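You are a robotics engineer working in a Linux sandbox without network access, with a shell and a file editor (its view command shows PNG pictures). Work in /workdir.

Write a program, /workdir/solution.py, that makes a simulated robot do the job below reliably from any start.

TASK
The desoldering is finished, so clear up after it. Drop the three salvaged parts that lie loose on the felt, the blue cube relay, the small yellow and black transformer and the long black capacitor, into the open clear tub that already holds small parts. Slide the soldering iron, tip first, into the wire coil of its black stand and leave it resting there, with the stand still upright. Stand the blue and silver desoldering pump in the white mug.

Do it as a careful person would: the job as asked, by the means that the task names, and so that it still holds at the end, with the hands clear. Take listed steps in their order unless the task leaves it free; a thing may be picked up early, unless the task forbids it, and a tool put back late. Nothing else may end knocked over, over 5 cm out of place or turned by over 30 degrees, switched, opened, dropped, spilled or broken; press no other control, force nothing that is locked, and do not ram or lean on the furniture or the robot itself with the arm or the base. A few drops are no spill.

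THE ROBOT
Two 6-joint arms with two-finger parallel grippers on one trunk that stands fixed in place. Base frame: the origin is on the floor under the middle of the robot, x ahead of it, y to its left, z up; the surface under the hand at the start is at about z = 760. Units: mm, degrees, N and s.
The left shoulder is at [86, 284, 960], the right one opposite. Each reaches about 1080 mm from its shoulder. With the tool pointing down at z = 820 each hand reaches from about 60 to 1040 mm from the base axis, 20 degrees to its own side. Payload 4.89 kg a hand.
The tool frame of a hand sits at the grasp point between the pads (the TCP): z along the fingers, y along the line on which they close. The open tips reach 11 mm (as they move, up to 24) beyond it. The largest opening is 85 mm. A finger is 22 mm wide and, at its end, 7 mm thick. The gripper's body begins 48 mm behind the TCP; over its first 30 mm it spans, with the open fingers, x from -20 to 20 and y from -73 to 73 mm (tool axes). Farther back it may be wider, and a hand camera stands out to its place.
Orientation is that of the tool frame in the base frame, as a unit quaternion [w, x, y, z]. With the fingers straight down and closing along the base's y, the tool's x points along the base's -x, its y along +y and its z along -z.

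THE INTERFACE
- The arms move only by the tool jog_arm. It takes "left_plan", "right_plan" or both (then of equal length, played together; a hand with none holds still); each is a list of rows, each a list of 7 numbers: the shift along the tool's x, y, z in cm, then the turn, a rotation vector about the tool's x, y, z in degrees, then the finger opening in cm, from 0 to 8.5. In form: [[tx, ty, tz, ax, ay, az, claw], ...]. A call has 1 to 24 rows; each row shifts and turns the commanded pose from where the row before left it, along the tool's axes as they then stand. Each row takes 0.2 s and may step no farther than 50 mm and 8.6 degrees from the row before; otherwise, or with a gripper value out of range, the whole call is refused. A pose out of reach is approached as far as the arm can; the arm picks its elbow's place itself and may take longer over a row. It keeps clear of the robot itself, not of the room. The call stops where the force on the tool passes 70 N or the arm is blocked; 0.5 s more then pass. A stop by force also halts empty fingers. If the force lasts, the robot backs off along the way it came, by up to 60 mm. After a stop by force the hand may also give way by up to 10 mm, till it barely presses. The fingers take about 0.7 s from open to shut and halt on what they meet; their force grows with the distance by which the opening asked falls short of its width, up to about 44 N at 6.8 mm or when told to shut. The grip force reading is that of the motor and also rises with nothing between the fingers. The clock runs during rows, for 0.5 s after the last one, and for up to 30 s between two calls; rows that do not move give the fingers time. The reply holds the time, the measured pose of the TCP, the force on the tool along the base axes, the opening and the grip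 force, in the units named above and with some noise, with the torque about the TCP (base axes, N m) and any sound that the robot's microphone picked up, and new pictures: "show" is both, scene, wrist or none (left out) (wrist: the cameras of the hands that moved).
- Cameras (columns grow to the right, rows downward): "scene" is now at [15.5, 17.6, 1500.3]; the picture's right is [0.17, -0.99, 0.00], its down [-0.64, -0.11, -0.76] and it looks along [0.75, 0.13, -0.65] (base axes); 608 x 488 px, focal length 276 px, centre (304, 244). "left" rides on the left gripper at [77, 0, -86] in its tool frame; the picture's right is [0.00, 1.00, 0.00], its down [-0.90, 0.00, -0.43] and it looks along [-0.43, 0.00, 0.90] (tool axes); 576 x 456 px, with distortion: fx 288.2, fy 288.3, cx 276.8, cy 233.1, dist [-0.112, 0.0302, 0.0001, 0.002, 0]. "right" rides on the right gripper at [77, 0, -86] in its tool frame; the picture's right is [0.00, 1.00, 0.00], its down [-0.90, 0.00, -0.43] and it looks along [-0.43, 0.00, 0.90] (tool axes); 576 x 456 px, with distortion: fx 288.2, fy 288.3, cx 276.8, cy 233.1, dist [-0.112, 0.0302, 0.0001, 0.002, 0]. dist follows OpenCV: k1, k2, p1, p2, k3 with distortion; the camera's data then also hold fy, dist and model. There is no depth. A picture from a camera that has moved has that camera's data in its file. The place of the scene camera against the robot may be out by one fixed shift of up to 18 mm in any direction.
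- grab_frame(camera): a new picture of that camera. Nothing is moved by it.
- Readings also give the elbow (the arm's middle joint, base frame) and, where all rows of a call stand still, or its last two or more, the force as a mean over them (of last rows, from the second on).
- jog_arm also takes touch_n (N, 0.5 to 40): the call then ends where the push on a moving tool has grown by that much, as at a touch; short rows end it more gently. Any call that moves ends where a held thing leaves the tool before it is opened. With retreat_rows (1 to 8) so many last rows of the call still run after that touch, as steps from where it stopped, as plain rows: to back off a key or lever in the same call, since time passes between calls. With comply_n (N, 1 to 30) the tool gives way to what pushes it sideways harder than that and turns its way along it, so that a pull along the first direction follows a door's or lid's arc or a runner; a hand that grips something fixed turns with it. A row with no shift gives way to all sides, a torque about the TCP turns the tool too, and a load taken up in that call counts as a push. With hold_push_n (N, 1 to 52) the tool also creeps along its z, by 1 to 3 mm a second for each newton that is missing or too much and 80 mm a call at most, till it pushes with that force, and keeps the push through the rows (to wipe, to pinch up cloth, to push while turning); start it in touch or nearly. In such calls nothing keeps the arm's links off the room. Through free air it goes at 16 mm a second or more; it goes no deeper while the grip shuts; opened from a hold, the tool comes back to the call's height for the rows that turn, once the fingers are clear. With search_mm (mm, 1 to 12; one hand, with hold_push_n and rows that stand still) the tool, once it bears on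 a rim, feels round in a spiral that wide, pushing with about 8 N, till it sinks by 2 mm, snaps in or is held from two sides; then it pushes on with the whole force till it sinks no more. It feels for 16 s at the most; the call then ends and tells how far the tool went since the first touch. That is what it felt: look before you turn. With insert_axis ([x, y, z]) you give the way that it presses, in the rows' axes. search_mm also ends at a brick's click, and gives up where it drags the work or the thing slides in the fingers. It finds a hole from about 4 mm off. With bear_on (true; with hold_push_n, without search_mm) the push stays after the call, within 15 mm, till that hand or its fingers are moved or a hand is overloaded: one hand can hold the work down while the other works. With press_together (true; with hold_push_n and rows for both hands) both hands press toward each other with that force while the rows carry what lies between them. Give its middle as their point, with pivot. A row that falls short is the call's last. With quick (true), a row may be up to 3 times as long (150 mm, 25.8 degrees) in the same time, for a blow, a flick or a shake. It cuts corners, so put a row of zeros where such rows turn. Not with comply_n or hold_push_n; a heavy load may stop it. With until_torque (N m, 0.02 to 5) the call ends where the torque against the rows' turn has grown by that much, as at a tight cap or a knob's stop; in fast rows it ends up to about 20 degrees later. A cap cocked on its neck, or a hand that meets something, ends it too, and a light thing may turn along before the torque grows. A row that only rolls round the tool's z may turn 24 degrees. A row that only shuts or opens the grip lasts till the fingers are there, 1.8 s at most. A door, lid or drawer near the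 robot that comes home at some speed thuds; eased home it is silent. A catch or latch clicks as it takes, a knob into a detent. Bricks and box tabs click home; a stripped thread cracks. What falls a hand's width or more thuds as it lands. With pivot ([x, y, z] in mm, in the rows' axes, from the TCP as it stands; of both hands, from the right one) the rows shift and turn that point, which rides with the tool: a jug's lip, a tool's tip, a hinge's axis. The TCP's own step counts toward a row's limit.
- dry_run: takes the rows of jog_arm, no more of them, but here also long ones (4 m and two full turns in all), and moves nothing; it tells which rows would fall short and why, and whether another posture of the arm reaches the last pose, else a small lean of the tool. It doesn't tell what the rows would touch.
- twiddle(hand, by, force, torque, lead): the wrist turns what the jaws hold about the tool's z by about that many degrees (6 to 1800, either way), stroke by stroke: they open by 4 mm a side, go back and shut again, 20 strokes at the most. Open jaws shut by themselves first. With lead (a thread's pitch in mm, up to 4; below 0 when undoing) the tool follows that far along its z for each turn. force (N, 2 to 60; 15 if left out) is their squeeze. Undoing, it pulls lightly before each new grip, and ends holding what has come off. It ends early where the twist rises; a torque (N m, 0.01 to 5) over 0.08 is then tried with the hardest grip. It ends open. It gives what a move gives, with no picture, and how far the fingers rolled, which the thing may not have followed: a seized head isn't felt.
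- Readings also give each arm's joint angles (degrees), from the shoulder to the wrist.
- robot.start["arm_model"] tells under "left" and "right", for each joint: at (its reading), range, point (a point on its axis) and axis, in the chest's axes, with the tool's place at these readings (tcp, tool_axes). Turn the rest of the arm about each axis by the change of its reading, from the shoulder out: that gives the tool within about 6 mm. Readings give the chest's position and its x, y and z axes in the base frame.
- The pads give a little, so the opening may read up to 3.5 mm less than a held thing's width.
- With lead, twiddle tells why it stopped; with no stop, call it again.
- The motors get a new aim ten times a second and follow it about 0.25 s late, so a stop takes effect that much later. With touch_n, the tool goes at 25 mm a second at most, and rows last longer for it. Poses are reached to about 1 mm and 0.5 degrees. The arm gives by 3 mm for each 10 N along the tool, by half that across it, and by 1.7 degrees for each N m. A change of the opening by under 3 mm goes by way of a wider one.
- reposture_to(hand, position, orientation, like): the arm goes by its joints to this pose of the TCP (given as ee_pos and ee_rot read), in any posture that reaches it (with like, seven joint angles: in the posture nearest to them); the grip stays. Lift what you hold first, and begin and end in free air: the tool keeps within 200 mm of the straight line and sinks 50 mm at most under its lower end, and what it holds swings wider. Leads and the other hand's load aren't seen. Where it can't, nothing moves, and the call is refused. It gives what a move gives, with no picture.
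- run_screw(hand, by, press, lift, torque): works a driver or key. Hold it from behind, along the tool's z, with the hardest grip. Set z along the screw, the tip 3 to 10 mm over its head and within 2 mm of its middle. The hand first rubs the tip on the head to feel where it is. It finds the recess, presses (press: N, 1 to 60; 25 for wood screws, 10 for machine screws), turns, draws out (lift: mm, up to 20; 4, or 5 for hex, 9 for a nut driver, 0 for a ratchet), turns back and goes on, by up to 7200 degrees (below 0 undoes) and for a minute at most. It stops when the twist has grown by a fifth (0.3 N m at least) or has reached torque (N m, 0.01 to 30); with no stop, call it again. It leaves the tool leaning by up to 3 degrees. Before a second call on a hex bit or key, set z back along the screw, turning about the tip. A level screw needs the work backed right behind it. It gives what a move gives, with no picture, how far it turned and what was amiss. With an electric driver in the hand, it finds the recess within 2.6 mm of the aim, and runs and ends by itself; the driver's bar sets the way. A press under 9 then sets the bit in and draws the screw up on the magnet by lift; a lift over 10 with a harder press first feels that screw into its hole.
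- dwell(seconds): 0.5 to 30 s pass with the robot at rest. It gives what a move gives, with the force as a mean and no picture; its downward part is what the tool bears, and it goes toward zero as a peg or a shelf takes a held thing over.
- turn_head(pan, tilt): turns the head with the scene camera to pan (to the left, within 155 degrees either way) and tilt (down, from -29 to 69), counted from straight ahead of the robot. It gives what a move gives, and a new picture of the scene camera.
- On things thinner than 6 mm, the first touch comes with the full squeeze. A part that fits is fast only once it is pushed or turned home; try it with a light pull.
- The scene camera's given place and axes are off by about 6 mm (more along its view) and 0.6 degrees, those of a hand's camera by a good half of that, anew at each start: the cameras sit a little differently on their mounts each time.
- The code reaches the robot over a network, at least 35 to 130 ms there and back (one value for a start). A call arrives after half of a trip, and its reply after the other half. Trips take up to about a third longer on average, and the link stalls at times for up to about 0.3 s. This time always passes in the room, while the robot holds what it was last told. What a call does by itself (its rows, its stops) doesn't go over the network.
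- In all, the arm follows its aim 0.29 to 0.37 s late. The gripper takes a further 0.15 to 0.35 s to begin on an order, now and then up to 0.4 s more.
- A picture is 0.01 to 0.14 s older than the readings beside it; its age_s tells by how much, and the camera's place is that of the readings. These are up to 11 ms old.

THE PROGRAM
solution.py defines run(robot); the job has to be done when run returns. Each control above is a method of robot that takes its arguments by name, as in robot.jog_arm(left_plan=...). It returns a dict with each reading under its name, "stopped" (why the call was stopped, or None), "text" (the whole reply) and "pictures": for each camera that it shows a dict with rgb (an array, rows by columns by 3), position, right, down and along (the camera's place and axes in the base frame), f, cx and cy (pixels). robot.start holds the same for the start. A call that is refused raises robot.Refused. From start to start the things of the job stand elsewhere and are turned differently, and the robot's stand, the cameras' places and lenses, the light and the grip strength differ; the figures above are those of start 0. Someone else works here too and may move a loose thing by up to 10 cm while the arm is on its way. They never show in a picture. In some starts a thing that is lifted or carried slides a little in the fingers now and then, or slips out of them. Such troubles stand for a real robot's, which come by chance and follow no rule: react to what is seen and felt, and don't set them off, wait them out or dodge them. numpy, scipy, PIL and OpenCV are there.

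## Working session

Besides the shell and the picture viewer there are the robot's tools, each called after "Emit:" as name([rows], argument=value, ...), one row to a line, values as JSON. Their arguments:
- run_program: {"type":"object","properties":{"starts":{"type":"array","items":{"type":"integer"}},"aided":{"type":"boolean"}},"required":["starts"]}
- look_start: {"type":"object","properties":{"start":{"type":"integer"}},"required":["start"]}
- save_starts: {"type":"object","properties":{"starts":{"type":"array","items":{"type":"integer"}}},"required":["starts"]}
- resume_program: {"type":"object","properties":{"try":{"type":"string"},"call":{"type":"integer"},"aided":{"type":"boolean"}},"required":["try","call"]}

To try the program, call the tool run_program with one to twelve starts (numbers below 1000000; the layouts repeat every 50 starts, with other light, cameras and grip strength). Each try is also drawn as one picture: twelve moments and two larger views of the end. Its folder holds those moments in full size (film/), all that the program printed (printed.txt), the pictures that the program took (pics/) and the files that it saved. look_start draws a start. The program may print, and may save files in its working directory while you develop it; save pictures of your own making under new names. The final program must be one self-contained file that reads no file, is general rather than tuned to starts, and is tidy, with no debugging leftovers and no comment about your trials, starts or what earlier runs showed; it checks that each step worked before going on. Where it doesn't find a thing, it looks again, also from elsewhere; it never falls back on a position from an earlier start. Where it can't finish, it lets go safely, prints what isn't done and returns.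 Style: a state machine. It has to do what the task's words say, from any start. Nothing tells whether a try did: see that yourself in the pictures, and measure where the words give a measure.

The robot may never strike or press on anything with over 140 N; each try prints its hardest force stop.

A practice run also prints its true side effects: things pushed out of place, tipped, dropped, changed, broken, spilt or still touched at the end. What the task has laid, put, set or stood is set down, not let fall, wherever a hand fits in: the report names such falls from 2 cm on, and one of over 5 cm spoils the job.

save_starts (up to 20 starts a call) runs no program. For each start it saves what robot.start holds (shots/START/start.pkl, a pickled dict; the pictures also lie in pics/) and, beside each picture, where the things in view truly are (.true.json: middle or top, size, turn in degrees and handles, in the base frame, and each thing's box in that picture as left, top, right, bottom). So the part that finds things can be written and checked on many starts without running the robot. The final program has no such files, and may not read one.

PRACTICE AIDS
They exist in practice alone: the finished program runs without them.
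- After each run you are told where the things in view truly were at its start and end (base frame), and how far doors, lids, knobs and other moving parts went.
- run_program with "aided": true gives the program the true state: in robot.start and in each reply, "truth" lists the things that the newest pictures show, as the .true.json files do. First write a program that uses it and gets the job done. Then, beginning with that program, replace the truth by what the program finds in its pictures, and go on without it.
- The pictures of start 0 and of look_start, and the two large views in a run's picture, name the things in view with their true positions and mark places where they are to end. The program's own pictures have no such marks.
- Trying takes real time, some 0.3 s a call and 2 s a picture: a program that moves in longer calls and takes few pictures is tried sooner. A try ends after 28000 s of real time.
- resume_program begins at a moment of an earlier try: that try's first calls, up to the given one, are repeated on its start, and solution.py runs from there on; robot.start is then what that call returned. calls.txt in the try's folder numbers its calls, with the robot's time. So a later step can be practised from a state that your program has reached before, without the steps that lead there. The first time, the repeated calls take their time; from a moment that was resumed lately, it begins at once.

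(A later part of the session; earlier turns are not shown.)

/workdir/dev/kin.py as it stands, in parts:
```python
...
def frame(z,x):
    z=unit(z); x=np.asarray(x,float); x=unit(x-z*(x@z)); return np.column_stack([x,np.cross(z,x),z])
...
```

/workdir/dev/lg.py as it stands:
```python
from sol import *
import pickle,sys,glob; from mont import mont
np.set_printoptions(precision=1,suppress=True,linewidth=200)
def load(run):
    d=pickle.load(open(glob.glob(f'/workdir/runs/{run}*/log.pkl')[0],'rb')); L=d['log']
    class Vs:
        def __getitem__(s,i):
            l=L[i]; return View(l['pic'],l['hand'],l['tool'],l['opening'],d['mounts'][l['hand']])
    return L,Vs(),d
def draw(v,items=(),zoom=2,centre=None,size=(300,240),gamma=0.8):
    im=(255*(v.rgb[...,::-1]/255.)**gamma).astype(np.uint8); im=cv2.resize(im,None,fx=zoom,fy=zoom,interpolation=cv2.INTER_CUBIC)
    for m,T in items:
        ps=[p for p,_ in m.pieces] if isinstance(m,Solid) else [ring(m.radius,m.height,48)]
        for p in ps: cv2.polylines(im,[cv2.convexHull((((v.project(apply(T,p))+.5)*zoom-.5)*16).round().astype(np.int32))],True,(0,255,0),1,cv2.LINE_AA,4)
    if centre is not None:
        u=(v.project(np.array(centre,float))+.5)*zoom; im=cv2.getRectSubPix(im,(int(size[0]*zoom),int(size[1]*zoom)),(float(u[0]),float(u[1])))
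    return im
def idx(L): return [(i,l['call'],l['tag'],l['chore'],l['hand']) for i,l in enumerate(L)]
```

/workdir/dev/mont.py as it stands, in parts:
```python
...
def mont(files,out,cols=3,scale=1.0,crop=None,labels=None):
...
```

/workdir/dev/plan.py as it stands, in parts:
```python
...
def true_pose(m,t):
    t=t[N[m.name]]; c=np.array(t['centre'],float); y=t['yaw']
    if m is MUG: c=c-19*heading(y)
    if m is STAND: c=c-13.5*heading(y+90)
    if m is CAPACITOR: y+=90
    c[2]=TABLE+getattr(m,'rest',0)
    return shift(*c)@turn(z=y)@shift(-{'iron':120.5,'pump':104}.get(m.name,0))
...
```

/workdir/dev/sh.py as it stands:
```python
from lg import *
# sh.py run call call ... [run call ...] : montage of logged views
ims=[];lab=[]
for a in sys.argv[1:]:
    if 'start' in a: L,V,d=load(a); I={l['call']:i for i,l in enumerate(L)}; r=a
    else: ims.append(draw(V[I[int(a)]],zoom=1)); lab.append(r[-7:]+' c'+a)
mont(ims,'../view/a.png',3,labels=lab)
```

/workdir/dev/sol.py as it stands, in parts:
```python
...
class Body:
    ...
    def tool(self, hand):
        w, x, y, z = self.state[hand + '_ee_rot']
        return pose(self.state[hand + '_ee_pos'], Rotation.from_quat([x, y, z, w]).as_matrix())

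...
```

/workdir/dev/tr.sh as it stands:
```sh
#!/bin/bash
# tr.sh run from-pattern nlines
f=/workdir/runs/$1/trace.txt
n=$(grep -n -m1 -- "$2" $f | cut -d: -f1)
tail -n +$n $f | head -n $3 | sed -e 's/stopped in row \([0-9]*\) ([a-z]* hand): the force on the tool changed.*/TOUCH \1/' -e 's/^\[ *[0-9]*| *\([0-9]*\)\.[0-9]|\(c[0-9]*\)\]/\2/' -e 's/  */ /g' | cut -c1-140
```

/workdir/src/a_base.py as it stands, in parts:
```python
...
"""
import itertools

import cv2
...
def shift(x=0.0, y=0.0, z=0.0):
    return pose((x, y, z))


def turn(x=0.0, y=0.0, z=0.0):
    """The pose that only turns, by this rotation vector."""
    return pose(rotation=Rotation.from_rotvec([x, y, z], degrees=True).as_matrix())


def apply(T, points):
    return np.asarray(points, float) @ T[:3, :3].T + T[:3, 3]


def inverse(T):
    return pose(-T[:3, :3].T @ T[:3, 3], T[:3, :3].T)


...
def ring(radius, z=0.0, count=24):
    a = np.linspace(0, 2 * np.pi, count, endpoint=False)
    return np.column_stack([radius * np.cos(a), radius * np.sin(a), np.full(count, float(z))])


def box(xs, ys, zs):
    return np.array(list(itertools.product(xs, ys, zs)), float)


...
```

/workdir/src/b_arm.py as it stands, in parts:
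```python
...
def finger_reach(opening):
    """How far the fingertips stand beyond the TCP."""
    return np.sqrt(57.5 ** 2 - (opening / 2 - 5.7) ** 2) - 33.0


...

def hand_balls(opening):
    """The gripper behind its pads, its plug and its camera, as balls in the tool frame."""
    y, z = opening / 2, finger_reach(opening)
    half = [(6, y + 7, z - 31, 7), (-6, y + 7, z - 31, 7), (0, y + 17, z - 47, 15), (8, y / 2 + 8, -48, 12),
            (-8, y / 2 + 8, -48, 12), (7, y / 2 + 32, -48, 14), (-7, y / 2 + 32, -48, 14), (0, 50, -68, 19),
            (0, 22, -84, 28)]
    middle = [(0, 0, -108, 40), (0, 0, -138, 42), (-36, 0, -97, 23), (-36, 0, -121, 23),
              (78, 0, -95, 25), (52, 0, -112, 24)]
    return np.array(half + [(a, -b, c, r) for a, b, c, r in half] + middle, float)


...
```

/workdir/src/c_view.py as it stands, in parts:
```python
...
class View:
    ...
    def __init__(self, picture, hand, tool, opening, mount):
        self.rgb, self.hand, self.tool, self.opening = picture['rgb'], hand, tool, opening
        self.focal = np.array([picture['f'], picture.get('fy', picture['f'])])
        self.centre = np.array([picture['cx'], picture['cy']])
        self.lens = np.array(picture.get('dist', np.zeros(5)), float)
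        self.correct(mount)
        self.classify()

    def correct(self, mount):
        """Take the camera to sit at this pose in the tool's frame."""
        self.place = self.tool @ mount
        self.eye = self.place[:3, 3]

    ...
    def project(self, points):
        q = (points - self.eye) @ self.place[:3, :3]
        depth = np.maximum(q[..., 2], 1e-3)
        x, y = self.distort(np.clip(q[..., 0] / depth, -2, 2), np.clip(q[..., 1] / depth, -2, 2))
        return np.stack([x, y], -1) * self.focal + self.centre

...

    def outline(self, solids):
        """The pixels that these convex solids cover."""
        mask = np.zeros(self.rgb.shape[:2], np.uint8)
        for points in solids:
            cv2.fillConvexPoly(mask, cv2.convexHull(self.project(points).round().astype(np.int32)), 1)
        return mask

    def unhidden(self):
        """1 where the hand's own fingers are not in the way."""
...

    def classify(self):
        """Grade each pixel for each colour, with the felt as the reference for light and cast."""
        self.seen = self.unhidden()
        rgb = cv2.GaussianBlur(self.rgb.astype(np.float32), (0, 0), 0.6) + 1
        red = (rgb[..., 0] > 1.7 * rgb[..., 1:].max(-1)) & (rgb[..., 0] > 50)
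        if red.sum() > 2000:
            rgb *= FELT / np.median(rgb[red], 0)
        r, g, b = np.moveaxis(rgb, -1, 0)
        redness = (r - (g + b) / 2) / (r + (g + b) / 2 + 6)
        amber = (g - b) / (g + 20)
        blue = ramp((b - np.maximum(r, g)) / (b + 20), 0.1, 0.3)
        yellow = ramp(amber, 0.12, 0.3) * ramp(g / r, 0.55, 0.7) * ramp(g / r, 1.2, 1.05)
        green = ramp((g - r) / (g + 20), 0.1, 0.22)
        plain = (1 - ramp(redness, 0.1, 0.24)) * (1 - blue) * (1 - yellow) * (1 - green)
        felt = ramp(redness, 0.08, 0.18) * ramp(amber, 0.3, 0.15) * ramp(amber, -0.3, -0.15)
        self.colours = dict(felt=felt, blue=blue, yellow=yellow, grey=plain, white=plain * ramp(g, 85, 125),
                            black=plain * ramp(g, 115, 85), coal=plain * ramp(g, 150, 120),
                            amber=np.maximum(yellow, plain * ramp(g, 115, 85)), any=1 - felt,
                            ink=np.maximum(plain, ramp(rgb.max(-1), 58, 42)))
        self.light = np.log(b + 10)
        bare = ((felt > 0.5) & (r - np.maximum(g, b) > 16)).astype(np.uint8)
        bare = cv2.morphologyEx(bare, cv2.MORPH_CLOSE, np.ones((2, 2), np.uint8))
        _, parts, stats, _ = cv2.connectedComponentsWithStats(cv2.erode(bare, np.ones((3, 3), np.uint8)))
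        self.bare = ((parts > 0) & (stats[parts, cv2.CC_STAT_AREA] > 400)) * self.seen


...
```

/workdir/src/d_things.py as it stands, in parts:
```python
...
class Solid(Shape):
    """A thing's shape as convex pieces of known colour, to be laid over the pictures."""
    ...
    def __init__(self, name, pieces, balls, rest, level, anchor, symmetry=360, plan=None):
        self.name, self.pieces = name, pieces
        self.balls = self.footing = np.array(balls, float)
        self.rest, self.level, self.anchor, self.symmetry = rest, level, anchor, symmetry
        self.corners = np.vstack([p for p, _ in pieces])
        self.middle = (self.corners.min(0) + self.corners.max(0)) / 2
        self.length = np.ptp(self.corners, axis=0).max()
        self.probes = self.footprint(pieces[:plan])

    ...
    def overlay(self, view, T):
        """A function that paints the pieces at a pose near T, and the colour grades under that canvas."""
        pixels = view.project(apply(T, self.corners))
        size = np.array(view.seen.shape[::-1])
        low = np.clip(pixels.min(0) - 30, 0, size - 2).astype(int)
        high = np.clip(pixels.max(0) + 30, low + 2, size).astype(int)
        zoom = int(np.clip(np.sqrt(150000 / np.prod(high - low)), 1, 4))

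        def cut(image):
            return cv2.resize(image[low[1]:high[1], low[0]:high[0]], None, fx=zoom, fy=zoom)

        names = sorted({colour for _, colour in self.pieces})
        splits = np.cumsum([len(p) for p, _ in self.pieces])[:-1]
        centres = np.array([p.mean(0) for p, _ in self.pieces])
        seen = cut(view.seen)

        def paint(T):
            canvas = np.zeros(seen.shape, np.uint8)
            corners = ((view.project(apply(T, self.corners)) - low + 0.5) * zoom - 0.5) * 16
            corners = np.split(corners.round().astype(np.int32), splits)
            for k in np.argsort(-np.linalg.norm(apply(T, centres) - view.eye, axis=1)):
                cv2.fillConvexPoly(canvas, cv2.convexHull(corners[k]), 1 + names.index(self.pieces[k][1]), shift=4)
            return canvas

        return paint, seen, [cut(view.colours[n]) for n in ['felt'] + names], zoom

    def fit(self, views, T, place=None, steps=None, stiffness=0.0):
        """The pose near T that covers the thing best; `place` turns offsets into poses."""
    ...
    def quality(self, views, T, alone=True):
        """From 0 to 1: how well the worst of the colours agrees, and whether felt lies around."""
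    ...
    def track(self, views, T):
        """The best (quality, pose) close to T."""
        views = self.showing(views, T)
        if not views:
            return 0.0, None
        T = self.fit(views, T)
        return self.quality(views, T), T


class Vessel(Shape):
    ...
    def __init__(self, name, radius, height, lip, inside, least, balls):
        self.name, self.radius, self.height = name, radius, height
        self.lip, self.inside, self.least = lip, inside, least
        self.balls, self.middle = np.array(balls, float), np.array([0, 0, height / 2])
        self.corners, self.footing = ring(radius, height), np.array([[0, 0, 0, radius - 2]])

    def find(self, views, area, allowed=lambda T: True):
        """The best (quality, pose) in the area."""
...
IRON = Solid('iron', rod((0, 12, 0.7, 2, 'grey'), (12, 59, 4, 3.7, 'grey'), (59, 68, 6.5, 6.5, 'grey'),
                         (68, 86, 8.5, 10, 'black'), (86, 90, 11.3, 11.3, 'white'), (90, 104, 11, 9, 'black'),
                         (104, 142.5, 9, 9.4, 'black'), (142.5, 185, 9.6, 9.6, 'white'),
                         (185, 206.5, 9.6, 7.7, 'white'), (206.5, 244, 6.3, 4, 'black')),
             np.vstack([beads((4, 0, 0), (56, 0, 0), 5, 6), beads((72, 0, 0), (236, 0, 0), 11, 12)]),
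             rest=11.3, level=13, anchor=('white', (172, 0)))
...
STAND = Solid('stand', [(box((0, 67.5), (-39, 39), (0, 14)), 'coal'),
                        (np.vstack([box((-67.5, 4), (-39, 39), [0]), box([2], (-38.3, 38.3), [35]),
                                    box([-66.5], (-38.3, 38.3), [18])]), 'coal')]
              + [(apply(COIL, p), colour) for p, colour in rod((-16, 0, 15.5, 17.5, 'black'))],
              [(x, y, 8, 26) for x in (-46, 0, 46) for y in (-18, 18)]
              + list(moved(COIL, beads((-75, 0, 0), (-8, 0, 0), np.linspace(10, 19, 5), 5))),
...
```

Emit:
resume_program(try="017_start2", call=126, aided=true)

```text
start 2: the program ran to its end; ended at 601 s after 196 calls; force stops 0; side effects: none; picture: runs/023_start2/film.png
truly, at the start (base frame, mm): small yellow transformer middle [570.0, 180.0, 768.0], turned -90.0 degrees; clear parts tub middle [675.0, 311.0, 788.0], turned -131.0 degrees; blue relay middle [702.0, 114.0, 767.0], turned -38.0 degrees; long black capacitor middle [470.0, 170.0, 766.0], turned -90.0 degrees; soldering iron middle [435.0, -155.0, 771.0], turned -91.0 degrees; iron stand coil top [696.0, -27.0, 803.0], turned -117.0 degrees; blue desoldering pump middle [529.0, 71.0, 770.0], turned -1.0 degrees; mug middle [819.0, 135.0, 807.0], turned -60.0 degrees; soldering iron stand middle [699.0, -42.0, 818.0], turned -117.0 degrees; black speaker cabinet middle [611.0, 527.0, 945.0], turned -90.0 degrees; soldering iron heat dial middle [434.0, -212.0, 780.0], turned to 150.0 degrees (shut 0.0, open 250.0); brass wool middle [715.0, -200.0, 781.0], slid to -0.0 (shut 0.0, open 14.0); rosin lump middle [568.0, 300.0, 764.0], turned -90.0 degrees; brass wool tip cleaner middle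 [715.0, -200.0, 775.0], turned -90.0 degrees; soldering iron cord middle [571.0, -338.0, 766.0]; desoldering pump release button middle [524.0, 71.0, 784.0], slid to -0.0 (shut 0.0, open 3.0)
truly, at the end (base frame, mm): small yellow transformer middle [660.0, 323.0, 770.0], turned 92.0 degrees; clear parts tub middle [675.0, 311.0, 788.0], turned -131.0 degrees; blue relay middle [690.0, 322.0, 774.0], turned 172.0 degrees; long black capacitor middle [676.0, 329.0, 773.0], turned 58.0 degrees; soldering iron middle [776.0, -72.0, 903.0], turned -32.0 degrees; iron stand coil top [696.0, -26.0, 803.0], turned -118.0 degrees; blue desoldering pump middle [529.0, 71.0, 770.0], turned -1.0 degrees; mug middle [819.0, 135.0, 807.0], turned -60.0 degrees; soldering iron stand middle [699.0, -41.0, 818.0], turned -118.0 degrees; soldering iron heat dial middle [815.0, -84.0, 945.0], turned to 150.0 degrees (shut 0.0, open 250.0); tweezers leg middle [852.0, -37.0, 764.0], turned to -0.0 degrees (shut 0.0, open 5.0); steel tweezers middle [858.0, -45.0, 764.0], turned -90.0 degrees; brass wool middle [715.0, -200.0, 781.0], slid to -0.0 (shut 0.0, open 14.0); solder slug middle [604.0, 6.0, 761.0], turned -10.0 degrees; solder slug middle [580.0, 5.0, 761.0], turned -2.0 degrees; brass wool tip cleaner middle [715.0, -200.0, 775.0], turned -90.0 degrees
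truly, parts that move: soldering iron heat dial turns from 0 (shut) to 250 (open) degrees: 150 at the start, 150 to 150 on the way, 150 at the end; brass wool slides from 0 (shut) to 14 (open) mm: -0 at the start, -0 to -0 on the way, -0 at the end; desoldering pump release button slides from 0 (shut) to 3 (open) mm: -0 at the start, -0 to -0 on the way, -0 at the end; tweezers leg turns from 0 (shut) to 5 (open) degrees: -0 at the start, -0 to -0 on the way, -0 at the end
```

```bash
cd /workdir; cat runs/023_start2/trace.txt | cut -c1-200
```

```text
start F(coil) [-0.65 -0.07 -0.56] M 0.031 about edge 0.084
    stand ([700.0, -42.0, 818.0], 0) iron ([771.0, -69.0, 910.0], -32.0, 53, [805.0, 1015.0])
2 F(coil) [-0.68 -0.1  -0.54] M 0.026 about edge 0.075
    stand ([700.0, -42.0, 818.0], 0) iron ([772.0, -70.0, 909.0], -32.0, 51, [807.0, 1011.0])
4 F(coil) [-0.68 -0.12 -0.54] M 0.018 about edge 0.07
    stand ([700.0, -42.0, 818.0], 0) iron ([773.0, -71.0, 908.0], -32.0, 49, [808.0, 1008.0])
5 F(coil) [-0.67 -0.02 -0.56] M 0.032 about edge 0.089
    stand ([700.0, -42.0, 818.0], 0) iron ([774.0, -71.0, 908.0], -32.0, 48, [809.0, 1006.0])
6 F(coil) [-0.69 -0.07 -0.47] M 0.016 about edge 0.057
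    stand ([700.0, -42.0, 818.0], 0) iron ([774.0, -72.0, 907.0], -31.0, 47, [810.0, 1005.0])
7 F(coil) [-0.66 -0.18 -0.91] M -0.034 about edge 0.089
    stand ([699.0, -41.0, 818.0], 0) iron ([775.0, -72.0, 906.0], -31.0, 46, [811.0, 1002.0])
8 F(coil) [-0.64 -0.41 -1.28] M -0.061 about edge 0.13
    stand ([699.0, -40.0, 818.0], 0) iron ([776.0, -72.0, 906.0], -32.0, 45, [811.0, 1001.0])
9 F(coil) [ 0.46  0.58 -0.71] M -0.173 about edge -0.021
    stand ([699.0, -40.0, 818.0], 0) iron ([776.0, -72.0, 905.0], -32.0, 44, [811.0, 999.0])
open stand ([698.0, -40.0, 818.0], 0) iron ([777.0, -69.0, 903.0], -31.0, 72, [807.0, 998.0])
bias (array([ 0.09,  0.06, -0.04]), array([-0.  , -0.  ,  0.01]))
tilt3 F(coil) [1.04 0.52 0.43] M 0.014 about edge -0.014
    stand ([701.0, -42.0, 820.0], 4) iron ([783.0, -76.0, 899.0], -32.0, 70, [808.0, 990.0])
open stand ([698.0, -41.0, 818.0], 0) iron ([776.0, -71.0, 903.0], -32.0, 74, [807.0, 999.0])
tilt5 F(coil) [-0.2  -0.07  0.25] M 0.028 about edge -0.026
    stand ([703.0, -43.0, 820.0], 5) iron ([788.0, -77.0, 897.0], -31.0, 72, [809.0, 985.0])
open stand ([698.0, -41.0, 818.0], 0) iron ([776.0, -70.0, 903.0], -31.0, 78, [807.0, 999.0])
tilt7 F(coil) [-0.36 -0.62  0.5 ] M 0.06 about edge -0.045
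    stand ([704.0, -43.0, 821.0], 6) iron ([791.0, -78.0, 897.0], -31.0, 76, [810.0, 983.0])
open stand ([699.0, -41.0, 818.0], 0) iron ([776.0, -71.0, 903.0], -32.0, 80, [808.0, 999.0])
tilt9 F(coil) [-0.36 -0.36  0.44] M 0.059 about edge -0.033
    stand ([707.0, -45.0, 821.0], 9) iron ([795.0, -82.0, 893.0], -32.0, 77, [810.0, 976.0])
open stand ([699.0, -41.0, 818.0], 0) iron ([776.0, -72.0, 903.0], -32.0, 81, [808.0, 999.0])
```

```bash
cd /workdir; dev/tr.sh 017_start6 "APPROACH pump" 30; echo; dev/tr.sh 017_start1 "APPROACH pump" 46; echo; dev/tr.sh 017_start3 "APPROACH relay" 22
```

```text
c128 APPROACH pump
c128 best_grip left [659.9 148.9 788.6] yaw -178 pitch 30 roll 0
c132 track pump 0.67 err [ 0.8 -0.5 0.5 -1. ] tilt 90
c132 best_grip left [661.2 143.4 788.6] yaw -178 pitch 30 roll 0
c133 GRASP pump
c135 track pump 0.61 err [ 0.3 -0.5 0.5 -1.2] tilt 90
c136 jog left [660.6 142.5 789.1] F [-0.5 0. 0.4] w 40.3 
c137 track pump 0.60 err [ 0.7 -0.5 0.5 -1.5] tilt 90
c138 set_claw left 0 -> 8.7
c138 !! Trouble('the fingers did not close on the pump')
c138 RECOVER pump
c140 RELOCATE pump
c142 gaze left True [ 27.9 -16. 330.1]
c143 find pump 0.69 [474.3 147.5 0. ] err [ 0.3 -1.5 0.5 -1. ] tilt 90
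c143 APPROACH pump
c143 best_grip left [660.7 147.5 788.6] yaw 180 pitch 30 roll 0
c146 track pump 0.65 err [ 0. -0.7 0.5 -1. ] tilt 90
c146 best_grip left [660.5 148.3 788.6] yaw 180 pitch 30 roll 0
c147 GRASP pump
c149 track pump 0.62 err [ 0.2 -0.7 0.5 -1.2] tilt 90
c150 jog left [660.7 148. 788.3] F [ 1.2 -0.9 -0.1] w 40.5 
c151 track pump 0.62 err [ 0.4 -0.3 0.5 -0.8] tilt 90
c153 set_claw left 0 -> 8.8
c153 !! Trouble('the fingers did not close on the pump')
c153 RECOVER pump
c155 RELOCATE pump
c157 gaze left True [ 28.1 -16. 329.5]
c158 find pump 0.70 [531. 159.6 -0.2] err [ 0. -0.7 0.5 -0.2] tilt 90
c158 APPROACH pump
c158 best_grip left [708.8 159. 787.4] yaw 180 pitch 6 roll 0

c129 APPROACH pump
c129 best_grip left [745.4 9.3 788.5] yaw 10 pitch 18 roll 0
c137 track pump 0.00 err [ 90.1 -348.4 0.5 -46.1] tilt 90
c137 find pump 0.00 None
c137 !! Trouble('the pump is no longer there')
c137 RECOVER pump
c138 RELOCATE pump
c140 gaze left True [-27.9 -17.9 329.5]
c141 find pump 0.00 None
c142 gaze left True [-164.5 -116.7 260.4]
c143 find pump 0.00 None
c144 gaze left True [-112.3 131.1 283.9]
c145 find pump 0.00 None
c150 gaze right True [-16. -23.6 327.6]
c151 find pump 0.00 None
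c153 gaze right True [ -74.1 -143.2 289.4]
c154 find pump 0.00 None
c156 gaze right True [-114.2 131.5 280.1]
c157 find pump 0.00 None
c188 find pump 0.85 [ 830.2 418.5 -122.7] err [ 2.1 -0.1 0.5 1.3] tilt 90
c188 APPROACH pump
c188 best_grip right [729.6 261.5 788.6] yaw 57 pitch 30 roll 0
c193 track pump 0.67 err [ 0.6 -0.4 0.5 0.1] tilt 90
c193 best_grip right [726.7 262.1 788.6] yaw 56 pitch 30 roll 0
c194 GRASP pump
c196 track pump 0.63 err [ 0.6 -0.3 0.5 0.2] tilt 90
c197 jog right [725.7 262.1 786.6] F [-0.4 -0.5 -0.1] w 39.4 
c198 track pump 0.62 err [ 0.2 -0.6 0.5 0.8] tilt 90
c200 set_claw right 0 -> 9.0
c200 !! Trouble('the fingers did not close on the pump')
c200 RECOVER pump
c202 RELOCATE pump
c204 gaze right True [-87.7 -27.6 317.9]
c205 find pump 0.70 [ 821.8 422.5 -121.6] err [ 1.3 -0.1 0.5 1.4] tilt 90
c205 APPROACH pump
c205 best_grip right [724.1 263.6 788.6] yaw 58 pitch 30 roll 0
c208 track pump 0.66 err [ 0.3 -0.8 0.5 1. ] tilt 90
c208 best_grip right [722.7 263.3 788.6] yaw 58 pitch 30 roll 0
c209 GRASP pump
c211 track pump 0.65 err [ 0. -0.8 0.5 1. ] tilt 90
c212 jog right [722.7 261.2 786.8] F [ 1.6 0.6 -0.6] w 39.5 
c213 track pump 0.64 err [-0.2 -0.8 0.5 1.2] tilt 90
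c215 set_claw right 0 -> 9.1
c215 !! Trouble('the fingers did not close on the pump')
c215 RECOVER pump
c217 RELOCATE pump

c34 APPROACH relay
c34 best_grip right [642.2 339.6 792.8] yaw -99 pitch -8 roll -16
c38 track relay 0.22 err [ 0. 1.1 -3. ] tilt 0
c38 find relay 0.21 [649.2 342.2 58.8] err [ 0.2 1.2 -1.2] tilt 0
c38 !! Trouble('the relay is no longer there')
c38 RECOVER relay
c39 RELOCATE relay
c42 gaze right True [ -0.6 -30.4 333.4]
c43 find relay 0.88 [649.1 341. 60. ] err [0.1 0. 0. ] tilt 0
c43 APPROACH relay
c43 best_grip right [622.6 345.2 790. ] yaw 150 pitch -48 roll 11
c47 track relay 0.31 err [10.1 -1.1 19.2] tilt 0
c47 find relay 0.37 [657.5 340.2 78. ] err [ 8.5 -0.8 18. ] tilt 0
c47 best_grip right [650.1 336.6 792.8] yaw 90 pitch 8 roll 16
c50 track relay 0.82 err [ 1. -1.3 1.2] tilt 0
c50 best_grip right [623.5 343.3 790. ] yaw 151 pitch -48 roll 11
c53 track relay 0.33 err [ 7.7 -1.1 15.6] tilt 0
c53 find relay 0.08 [668.7 338. 79.2] err [19.7 -3. 19.2] tilt 0
c53 !! Trouble('the relay is no longer there')
c53 RECOVER relay
c55 RELOCATE relay
c58 gaze right True [ -0.9 -29.7 333.5]
```

```bash
cd /workdir/dev; python sh.py 017_start3 38 43 47 50 017_start6 132 137
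```

```text
(no output)
```

View /workdir/view/a.png

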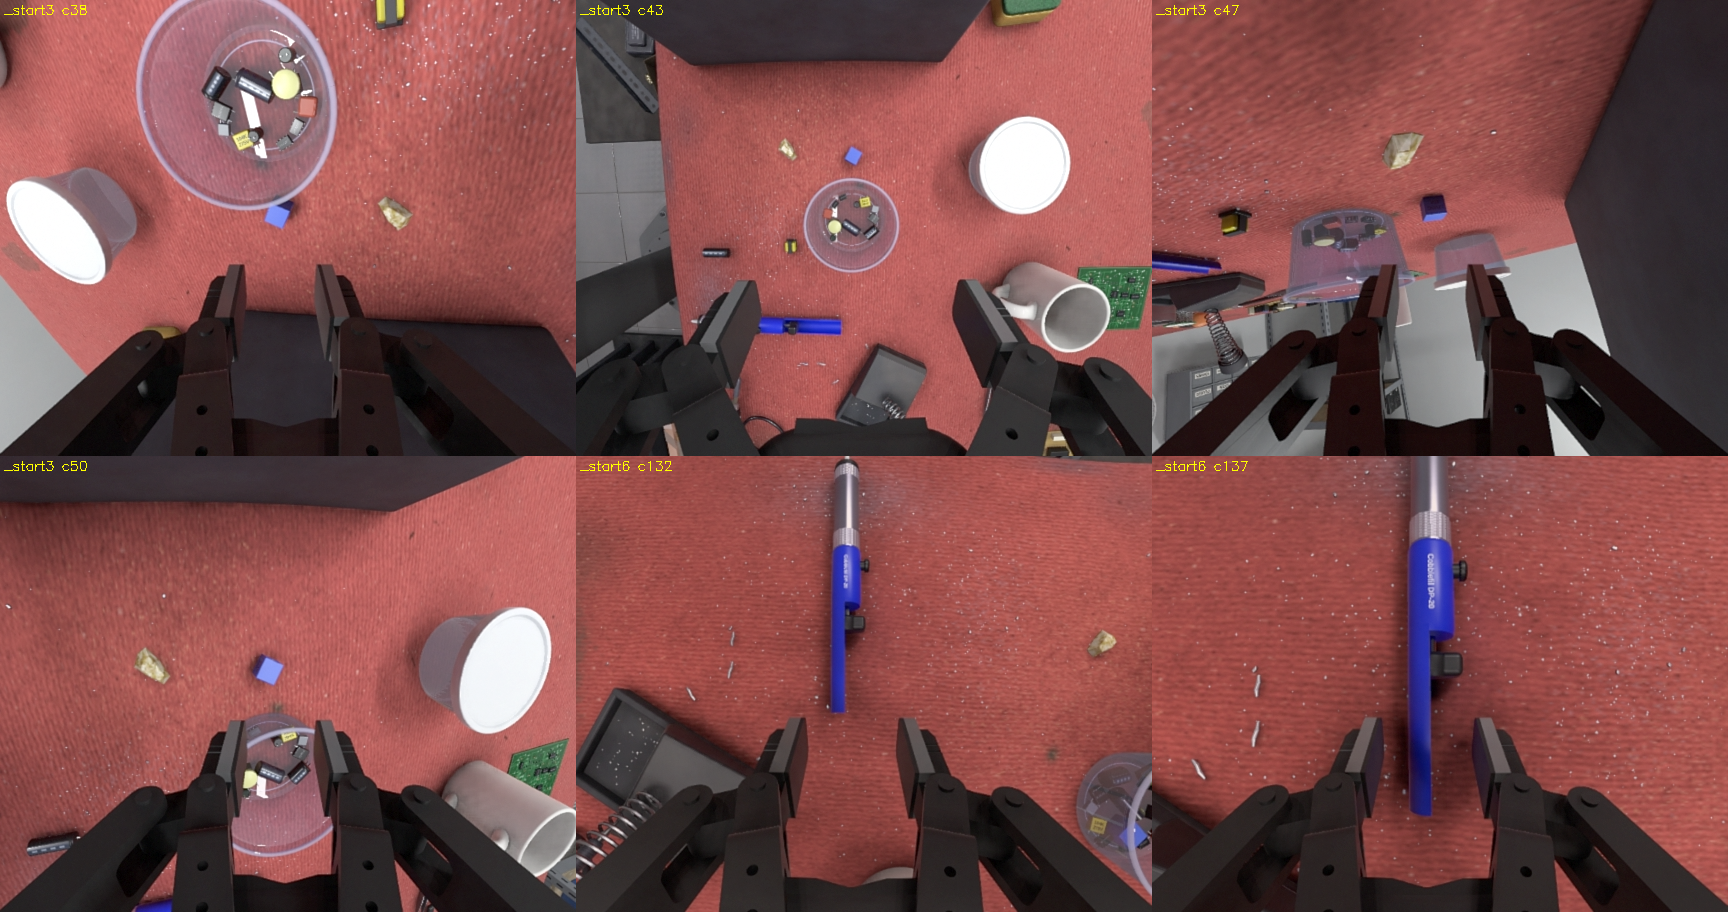

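```bash
cd /workdir/dev; python - <<'E'
from lg import *
L,V,d=load('017_start6')
for j in d['jog']:
    if 150<=j['call']<=175: print(j['call'],j['hand'],j['pos'],j['w'],j['f'],len(j['rows']),j['stopped'])
prev={}
for l in L:
    for t in l['truth']:
        if 'centre' in t and ('pump'==t['name'][-4:] or 'solder ' in t['name'] or 'chip' in t['name']) and l['call']>120:
            k=(t['name'],tuple(t['centre']))
            if k not in prev: prev[k]=1; print(l['call'],*k,t.get('yaw'),t.get('tilt'))
E
cat plan.py
```

```text
150 left [660.7, 148.0, 788.3] 40.5 [ 1.2 -0.9 -0.1] 7 None
152 left [660.9, 148.9, 788.4] 40.5 [ 0.1 -0.2 -0.4] 1 None
153 left [660.9, 148.9, 788.4] 8.8 [-0.4 -0.1  0.3] 2 None
154 left [660.9, 148.9, 788.3] 39.4 [ 0.3 -0.5  0.5] 2 None
155 left [690.9, 149.2, 840.2] 39.4 [ 0.5 -0.2  0.2] 4 None
156 left [690.8, 149.2, 840.2] 85.4 [ 0.  -0.3 -0.1] 2 None
157 left [648.5, 106.8, 1016.4] 85.4 [ 0.1  0.  -0.1] 7 None
159 left [648.2, 106.8, 1016.7] 39.9 [ 0.3  0.  -0.6] 2 None
160 left [717.0, 158.6, 871.7] 39.9 [-0.4 -0.5  0.3] 5 None
162 left [717.9, 158.3, 872.3] 39.9 [ 0.3 -0.2  0.9] 1 None
163 left [712.4, 160.5, 819.2] 39.9 [-0.5  0.9 -0.4] 4 None
165 left [709.5, 157.4, 786.9] 39.9 [ 0.4 -0.1 -0.8] 7 None
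167 left [709.4, 158.5, 788.0] 39.9 [ 0.2 -0.3  0.3] 1 None
168 left [709.5, 158.5, 787.9] 8.6 [ 0.1 -0.3 -0.9] 2 None
169 left [709.5, 158.5, 787.9] 40.5 [ 0.1 -0.3 -0.5] 2 None
170 left [714.8, 158.5, 847.4] 40.5 [ 0.5 -0.2  0.1] 4 None
171 left [714.6, 157.4, 847.2] 85.4 [ 0.6 -0.3 -0.1] 2 None
172 left [706.1, 201.1, 1016.9] 85.4 [ 0.5 -0.5 -0.8] 6 None
174 left [706.2, 201.2, 1017.0] 40.4 [-0.1  0.6  0.1] 2 None
175 left [718.5, 162.8, 872.0] 40.4 [-0.1  0.5  0.2] 5 None
121 blue desoldering pump (578.0, 141.0, 770.0) 3.0 90
127 solder slug (674.0, 25.0, 761.0) -140.0 0
132 solder slug (654.0, 56.0, 761.0) -10.0 0
132 solder slug (630.0, 55.0, 761.0) -2.0 0
137 solder chip (621.0, 53.0, 761.0) -32.0 0
137 solder chip (602.0, 277.0, 761.0) -23.0 0
143 blue desoldering pump (578.0, 149.0, 770.0) 1.0 90
151 solder slug (718.0, 85.0, 761.0) -70.0 0
158 blue desoldering pump (635.0, 160.0, 770.0) 0.0 90
164 solder chip (616.0, 238.0, 760.0) 15.0 0
166 solder chip (678.0, 132.0, 761.0) 8.0 0
166 solder chip (671.0, 123.0, 761.0) 75.0 0
173 blue desoldering pump (635.0, 167.0, 770.0) -2.0 90
188 blue desoldering pump (636.0, 175.0, 770.0) -3.0 90
194 solder chip (611.0, 268.0, 761.0) 37.0 0
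203 blue desoldering pump (636.0, 182.0, 770.0) -5.0 90
217 blue desoldering pump (637.0, 187.0, 770.0) -6.0 90
232 blue desoldering pump (638.0, 193.0, 770.0) -7.0 90
from sol import *
import pickle,sys,time; from tab import truth
np.set_printoptions(precision=0,suppress=True,linewidth=200)
N={'relay':'blue relay','transformer':'small yellow transformer','capacitor':'long black capacitor','iron':'soldering iron','pump':'blue desoldering pump','stand':'soldering iron stand','tub':'clear parts tub','mug':'mug'}
def true_pose(m,t):
    t=t[N[m.name]]; c=np.array(t['centre'],float); y=t['yaw']
    if m is MUG: c=c-19*heading(y)
    if m is STAND: c=c-13.5*heading(y+90)
    if m is CAPACITOR: y+=90
    c[2]=TABLE+getattr(m,'rest',0)
    return shift(*c)@turn(z=y)@shift(-{'iron':120.5,'pump':104}.get(m.name,0))
class Fake:
    class Refused(Exception): pass
    def __init__(s,n): s.start=pickle.load(open(f'/workdir/shots/{n}/start.pkl','rb'))
def put(b,h,T):
    q=b.arms[h].joints(T); x,y,z,w=Rotation.from_matrix(T[:3,:3]).as_quat()
    b.state=dict(b.state,**{h+'_ee_pos':T[:3,3],h+'_ee_rot':[w,x,y,z],h+'_joint angles':np.insert(q,2,0),h+'_width':b.claw[h],'stopped':None})
def make(n,edit=None):
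    J=Job(Fake(n)); b=J.body; t=truth(n); R=b.room
    if edit: edit(t)
    R.cells=floor_grid(R.X0,R.X1,R.Y0,R.Y1,TABLE,8); R.height=np.zeros(R.cells.shape[:2])
    st=t[N['stand']]; t0=truth(0); s0=t0[N['stand']]
    B=shift(*st['centre'][:2])@turn(z=st['yaw']-s0['yaw'])@shift(*-np.array(s0['centre'][:2]))
    P=apply(inverse(B),R.cells)
    for x0,x1,y0,y1,h in ((484,830,443,900,392),(830,900,500,900,392),(830,940,275,385,110),(840,940,505,595,80),(990,1110,-230,-70,90),(770,850,-900,-480,150),(735,795,-180,-120,50),(825,880,-290,-235,50),(752,808,-428,-372,45),(580,750,-800,-690,90)):
        R.height[(P[...,0]>x0)&(P[...,0]<x1)&(P[...,1]>y0)&(P[...,1]<y1)]=h
    m0=R.measure; R.measure=lambda *a:None
    for m in (STAND,TUB,MUG,IRON,PUMP)+PARTS:
        if N[m.name] in t: J.bench.note(m,true_pose(m,t))
    m0(R.things.values())
    J.bench.clutter=lambda g,*a:np.zeros(len(g))
    def follow(h,poses,step,**k): put(b,h,poses[-1]); b.rows=getattr(b,'rows',0)+len(poses)
    b.follow=follow; b.look=lambda h:None
    def claw(h,w): b.claw[h]=w; put(b,h,b.tool(h))
    b.set_claw=claw
    for h in HANDS: put(b,h,shift(380,400*SIDE[h],HIGH)@downward(180))
    return J
def test(n,edit=None,only=None):
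    J=make(n,edit); b=J.body; out=[]
    for c in J.chores:
        if only and c.thing.name not in only: continue
        J.chore=c; txt=c.thing.name[:4]
        try:
            if c.thing not in J.bench.places or c.target not in J.bench.places: out.append(txt+' -'); continue
            h,G=J.best_grip(); J.hand=h; txt+=f' {h[0]} p{np.degrees(np.arcsin(G[2,0])):.0f}'+(f'r{np.degrees(np.arcsin(G[2,1])):.0f}' if abs(G[2,1])>.01 else '')
            b.park(OTHER[h]); b.set_claw(h,c.opening); b.travel(h,G@shift(z=-J.HOVER)); put(b,h,G); b.set_claw(h,c.width)
            J.set_hold(inverse(G)@J.bench.places[c.thing]); J.bench.take(c.thing); put(b,h,shift(z=c.lift)@G)
            txt+=f' c{J.best_seat(h,J.hold)[0]:.0f}'
            J.carry()
            if isinstance(c,RodChore):
                J.line_up=lambda s:True; J.align(); txt+=f' w{len(J.watchers)}'
                b.room.put(c.thing.name,moved(J.seat@J.hold,c.thing.balls))
            put(b,h,J.seat); b.set_claw(h,c.width+c.loosen); J.set_hold(None)
            put(b,h,c.retreat(J.seat,J.way_out))
        except Trouble as e:
            txt+=' !!'+str(e); J.hand and J.set_hold(None)
            for h in HANDS: put(b,h,shift(380,400*SIDE[h],HIGH)@downward(180))
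        out.append(txt)
    try:
        for h in HANDS: b.park(h)
    except Trouble as e: out.append('!!park')
    return ' | '.join(out)
if __name__=='__main__':
    from multiprocessing import Pool
    S=[int(a) for a in sys.argv[1:]] or range(30)
    with Pool(2) as p:
        for n,r in zip(S,p.imap(test,S)): print(n,r)
```

```bash
cd /workdir; python - <<'E'
import sys; sys.path.insert(0,'dev'); from ed import *
sub('a_base.py',("import itertools\n","import copy\nimport itertools\n"))
sub('b_arm.py',("def hand_balls(opening):",'''def finger_solids(opening):
    """The fingers and their links, as convex solids in the tool frame."""
    y, z = opening / 2, finger_reach(opening)
    finger = [box((-12, 12), (y, y + 8), (z, z - 38)),
              np.vstack([box((-12, 12), (y + 2, y + 13), [z - 35]), box((-18, 18), (y + 2, y + 31), [z - 49]),
                         box((-18, 18), (6, 70), [-70])])]
    return [points * (1, s, 1) for s in (1, -1) for points in finger]


def hand_balls(opening):'''))
cut('c_view.py',"    def outline(self, solids):","    def classify(self):",'''    def outside(self, T, solids):
        """1 for the pixels that these convex solids at T leave free."""
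        mask = np.ones(self.rgb.shape[:2], np.float32)
        for points in solids:
            cv2.fillConvexPoly(mask, cv2.convexHull(self.project(apply(T, points)).round().astype(np.int32)), 0)
        return cv2.erode(mask, np.ones((7, 7), np.uint8))

    def without(self, T, solids):
        """The same view, with what these solids cover left out."""
        view = copy.copy(self)
        view.seen = self.seen * self.outside(T, solids)
        return view

''')
sub('c_view.py',("        self.seen = self.unhidden()\n",""),
 ("""        self.correct(mount)
        self.classify()
""","""        self.correct(mount)
        self.seen = self.outside(tool, finger_solids(opening))
        self.seen[int(0.89 * len(self.seen)):] = 0
        self.classify()
"""),("self.rgb, self.hand, self.tool, self.opening = picture['rgb'], hand, tool, opening","self.rgb, self.hand, self.tool = picture['rgb'], hand, tool"))
sub('d_things.py',("        self.corners = np.vstack([p for p, _ in pieces])\n","        self.solids = [points for points, _ in pieces]\n        self.corners = np.vstack(self.solids)\n"),
 ("        self.corners, self.footing = ring(radius, height), np.array([[0, 0, 0, radius - 2]])\n","        self.corners, self.footing = ring(radius, height), np.array([[0, 0, 0, radius - 2]])\n        self.solids = [np.vstack([ring(radius + lip), ring(radius + lip, height)])]\n"),
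 ("np.cumsum([len(p) for p, _ in self.pieces])","np.cumsum([len(p) for p in self.solids])"),("[p.mean(0) for p, _ in self.pieces]","[p.mean(0) for p in self.solids]"),
 ("        return self.quality(views, T), T\n","        return self.quality(views, T, alone=self.length > 50), T\n"))
E
python dev/build.py; cat > dev/t17.py <<'E'
from lg import *
from plan import true_pose,N
FRONT=Solid('iron',IRON.pieces[:7],IRON.balls,11.3,13,('black',(120,0)))
ims=[]
for run in '015_start0 015_start2 017_start1 017_start2 017_start3 017_start6'.split():
    L,V,d=load(run); hold0=None; k=0
    for i,l in enumerate(L[:-1]):
        if l['chore']=='iron' and l['tag'] in('align','lower') and l['hand']==l['holder'] and L[i+1]['hand']!=l['hand'] and L[i+1]['tag']==l['tag']:
            if hold0 is None: hold0=l['hold']
            t={x['name']:x for x in l['truth']+L[i+1]['truth']}; tool=l['tool']; S=true_pose(STAND,t); it=t['soldering iron']
            pitch=np.degrees(np.arctan2(-hold0[2,0],hold0[0,0]))
            H=shift(hold0[0,3],0,hold0[2,3])@turn(y=pitch)@turn(x=180)
            views=[v.without(tool,finger_solids(l['opening'])).without(S,STAND.solids) for v in (V[i],V[i+1])]
            out=[]
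            for M,vs in ((FRONT,views),(IRON,views),(FRONT,views[1:]),(FRONT,views[:1])):
                def place(x): return tool@shift(x[0],0,x[1])@shift(z=15)@turn(y=x[2])@shift(z=-15)@H
                T=M.fit(vs,tool@H,place,(1.5,1.5,1.5),0.3)
                D=inverse(tool@H)@T; e=inverse(T)[:3,:3]@(apply(T,(120.5,0,0))-it['centre'])
                out.append(f"q{M.quality(vs,T,False):.2f} d{apply(D,(64,0,0))[[0,2]]-(64,0)} {np.degrees(np.arcsin(D[2,0])):4.1f}")
                if M is FRONT and len(vs)==2:
                    e0=e; 
                    if k in(0,2):
                        for v in vs:
                            v=copy.copy(v); v.rgb=(v.rgb*(0.6+0.4*v.seen[...,None])).astype(np.uint8); ims.append(draw(v,[(M,T)],1.6,apply(T,(70,0,0)),(170,190)))
            print(run[4:],l['call'],e0,*out,sep=' | '); k+=1
            if k>3: break
mont(ims,'../view/a.png',6,labels=[' ']*99)
E
cd dev; python t17.py
```

```text
start0 | 108 | [-0.  1. -2.] | q0.72 d[ 1. -1.]  0.2 | q0.71 d[ 0. -1.]  1.0 | q0.67 d[ 1. -2.]  1.5 | q0.77 d[-0.  5.] -3.1
start0 | 112 | [-1.  1. -0.] | q0.73 d[-0.  1.] -0.3 | q0.79 d[-0.  1.]  0.1 | q0.00 d[ 1. -1.] -0.8 | q0.77 d[-1.  3.] -1.2
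start1 | 114 | [-0. -0.  2.] | q0.61 d[1. 1.] -0.7 | q0.67 d[ 0. -1.]  0.7 | q0.64 d[2. 1.] -0.0 | q0.64 d[ -9. -12.]  7.9
start1 | 117 | [-0. -0.  1.] | q0.61 d[1. 0.] -0.6 | q0.72 d[-0. -1.]  0.0 | q0.64 d[1. 1.] -0.9 | q0.66 d[-7. -9.]  4.9
start1 | 121 | [-1.  1.  1.] | q0.58 d[1. 0.] -0.0 | q0.58 d[-1. -1.] -0.6 | q0.59 d[1. 1.] -0.0 | q0.00 d[ -8. -10.]  5.2
start2 | 115 | [-0. -0. -1.] | q0.63 d[ 0. -1.]  1.7 | q0.41 d[ 1. -1.] -0.0 | q0.59 d[-2. -2.]  2.2 | q0.76 d[0. 2.] -1.5
start2 | 118 | [ 0. -0.  0.] | q0.67 d[-0.  0.]  0.9 | q0.43 d[ 1. -0.] -0.1 | q0.58 d[-1. -1.]  2.1 | q0.75 d[0. 2.] -1.5
start2 | 122 | [ 1.  0. -2.] | q0.67 d[ 1. -2.]  0.4 | q0.44 d[ 1. -2.]  0.0 | q0.52 d[ 0. -1.]  0.1 | q0.74 d[ 1. -1.] -0.5
start3 | 166 | [ 0.  0. -1.] | q0.59 d[0. 1.] -1.1 | q0.39 d[ 3. -5.]  0.4 | q0.29 d[-0. -4.]  4.2 | q0.70 d[ 1. -1.] -1.5
start3 | 170 | [ 2.  1. -4.] | q0.51 d[ 2. -4.]  1.4 | q0.34 d[ 3. -8.]  3.0 | q0.19 d[ 2. -4.] -0.0 | q0.64 d[ 1. -2.] -0.1
start3 | 173 | [ 2. -0. -5.] | q0.53 d[ 3. -5.]  0.7 | q0.38 d[  4. -10.]  4.6 | q0.18 d[ 3. -5.]  0.7 | q0.61 d[ 3. -6.]  2.7
start3 | 182 | [ 1. -1. -2.] | q0.62 d[ 1. -7.]  4.5 | q0.53 d[ 2. -7.]  3.7 | q0.30 d[ 1. -6.]  5.3 | q0.69 d[ 2. -7.]  3.7
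start6 | 113 | [ 1.  0. -1.] | q0.69 d[ 0. -0.] -0.0 | q0.68 d[ 1. -1.] -0.4 | q0.49 d[-1. -1.]  0.2 | q0.78 d[ 1. -0.] -0.9
start6 | 117 | [ 1. -0. -2.] | q0.58 d[ 1. -2.]  0.4 | q0.58 d[ 1. -2.] -0.5 | q0.25 d[-0. -2.]  0.7 | q0.66 d[ 1. -3.]  0.7
start6 | 120 | [ 1.  0. -2.] | q0.59 d[ 1. -2.]  0.8 | q0.58 d[ 2. -3.] -1.4 | q0.27 d[ 1. -2.]  0.1 | q0.65 d[ 1. -4.]  1.2
```

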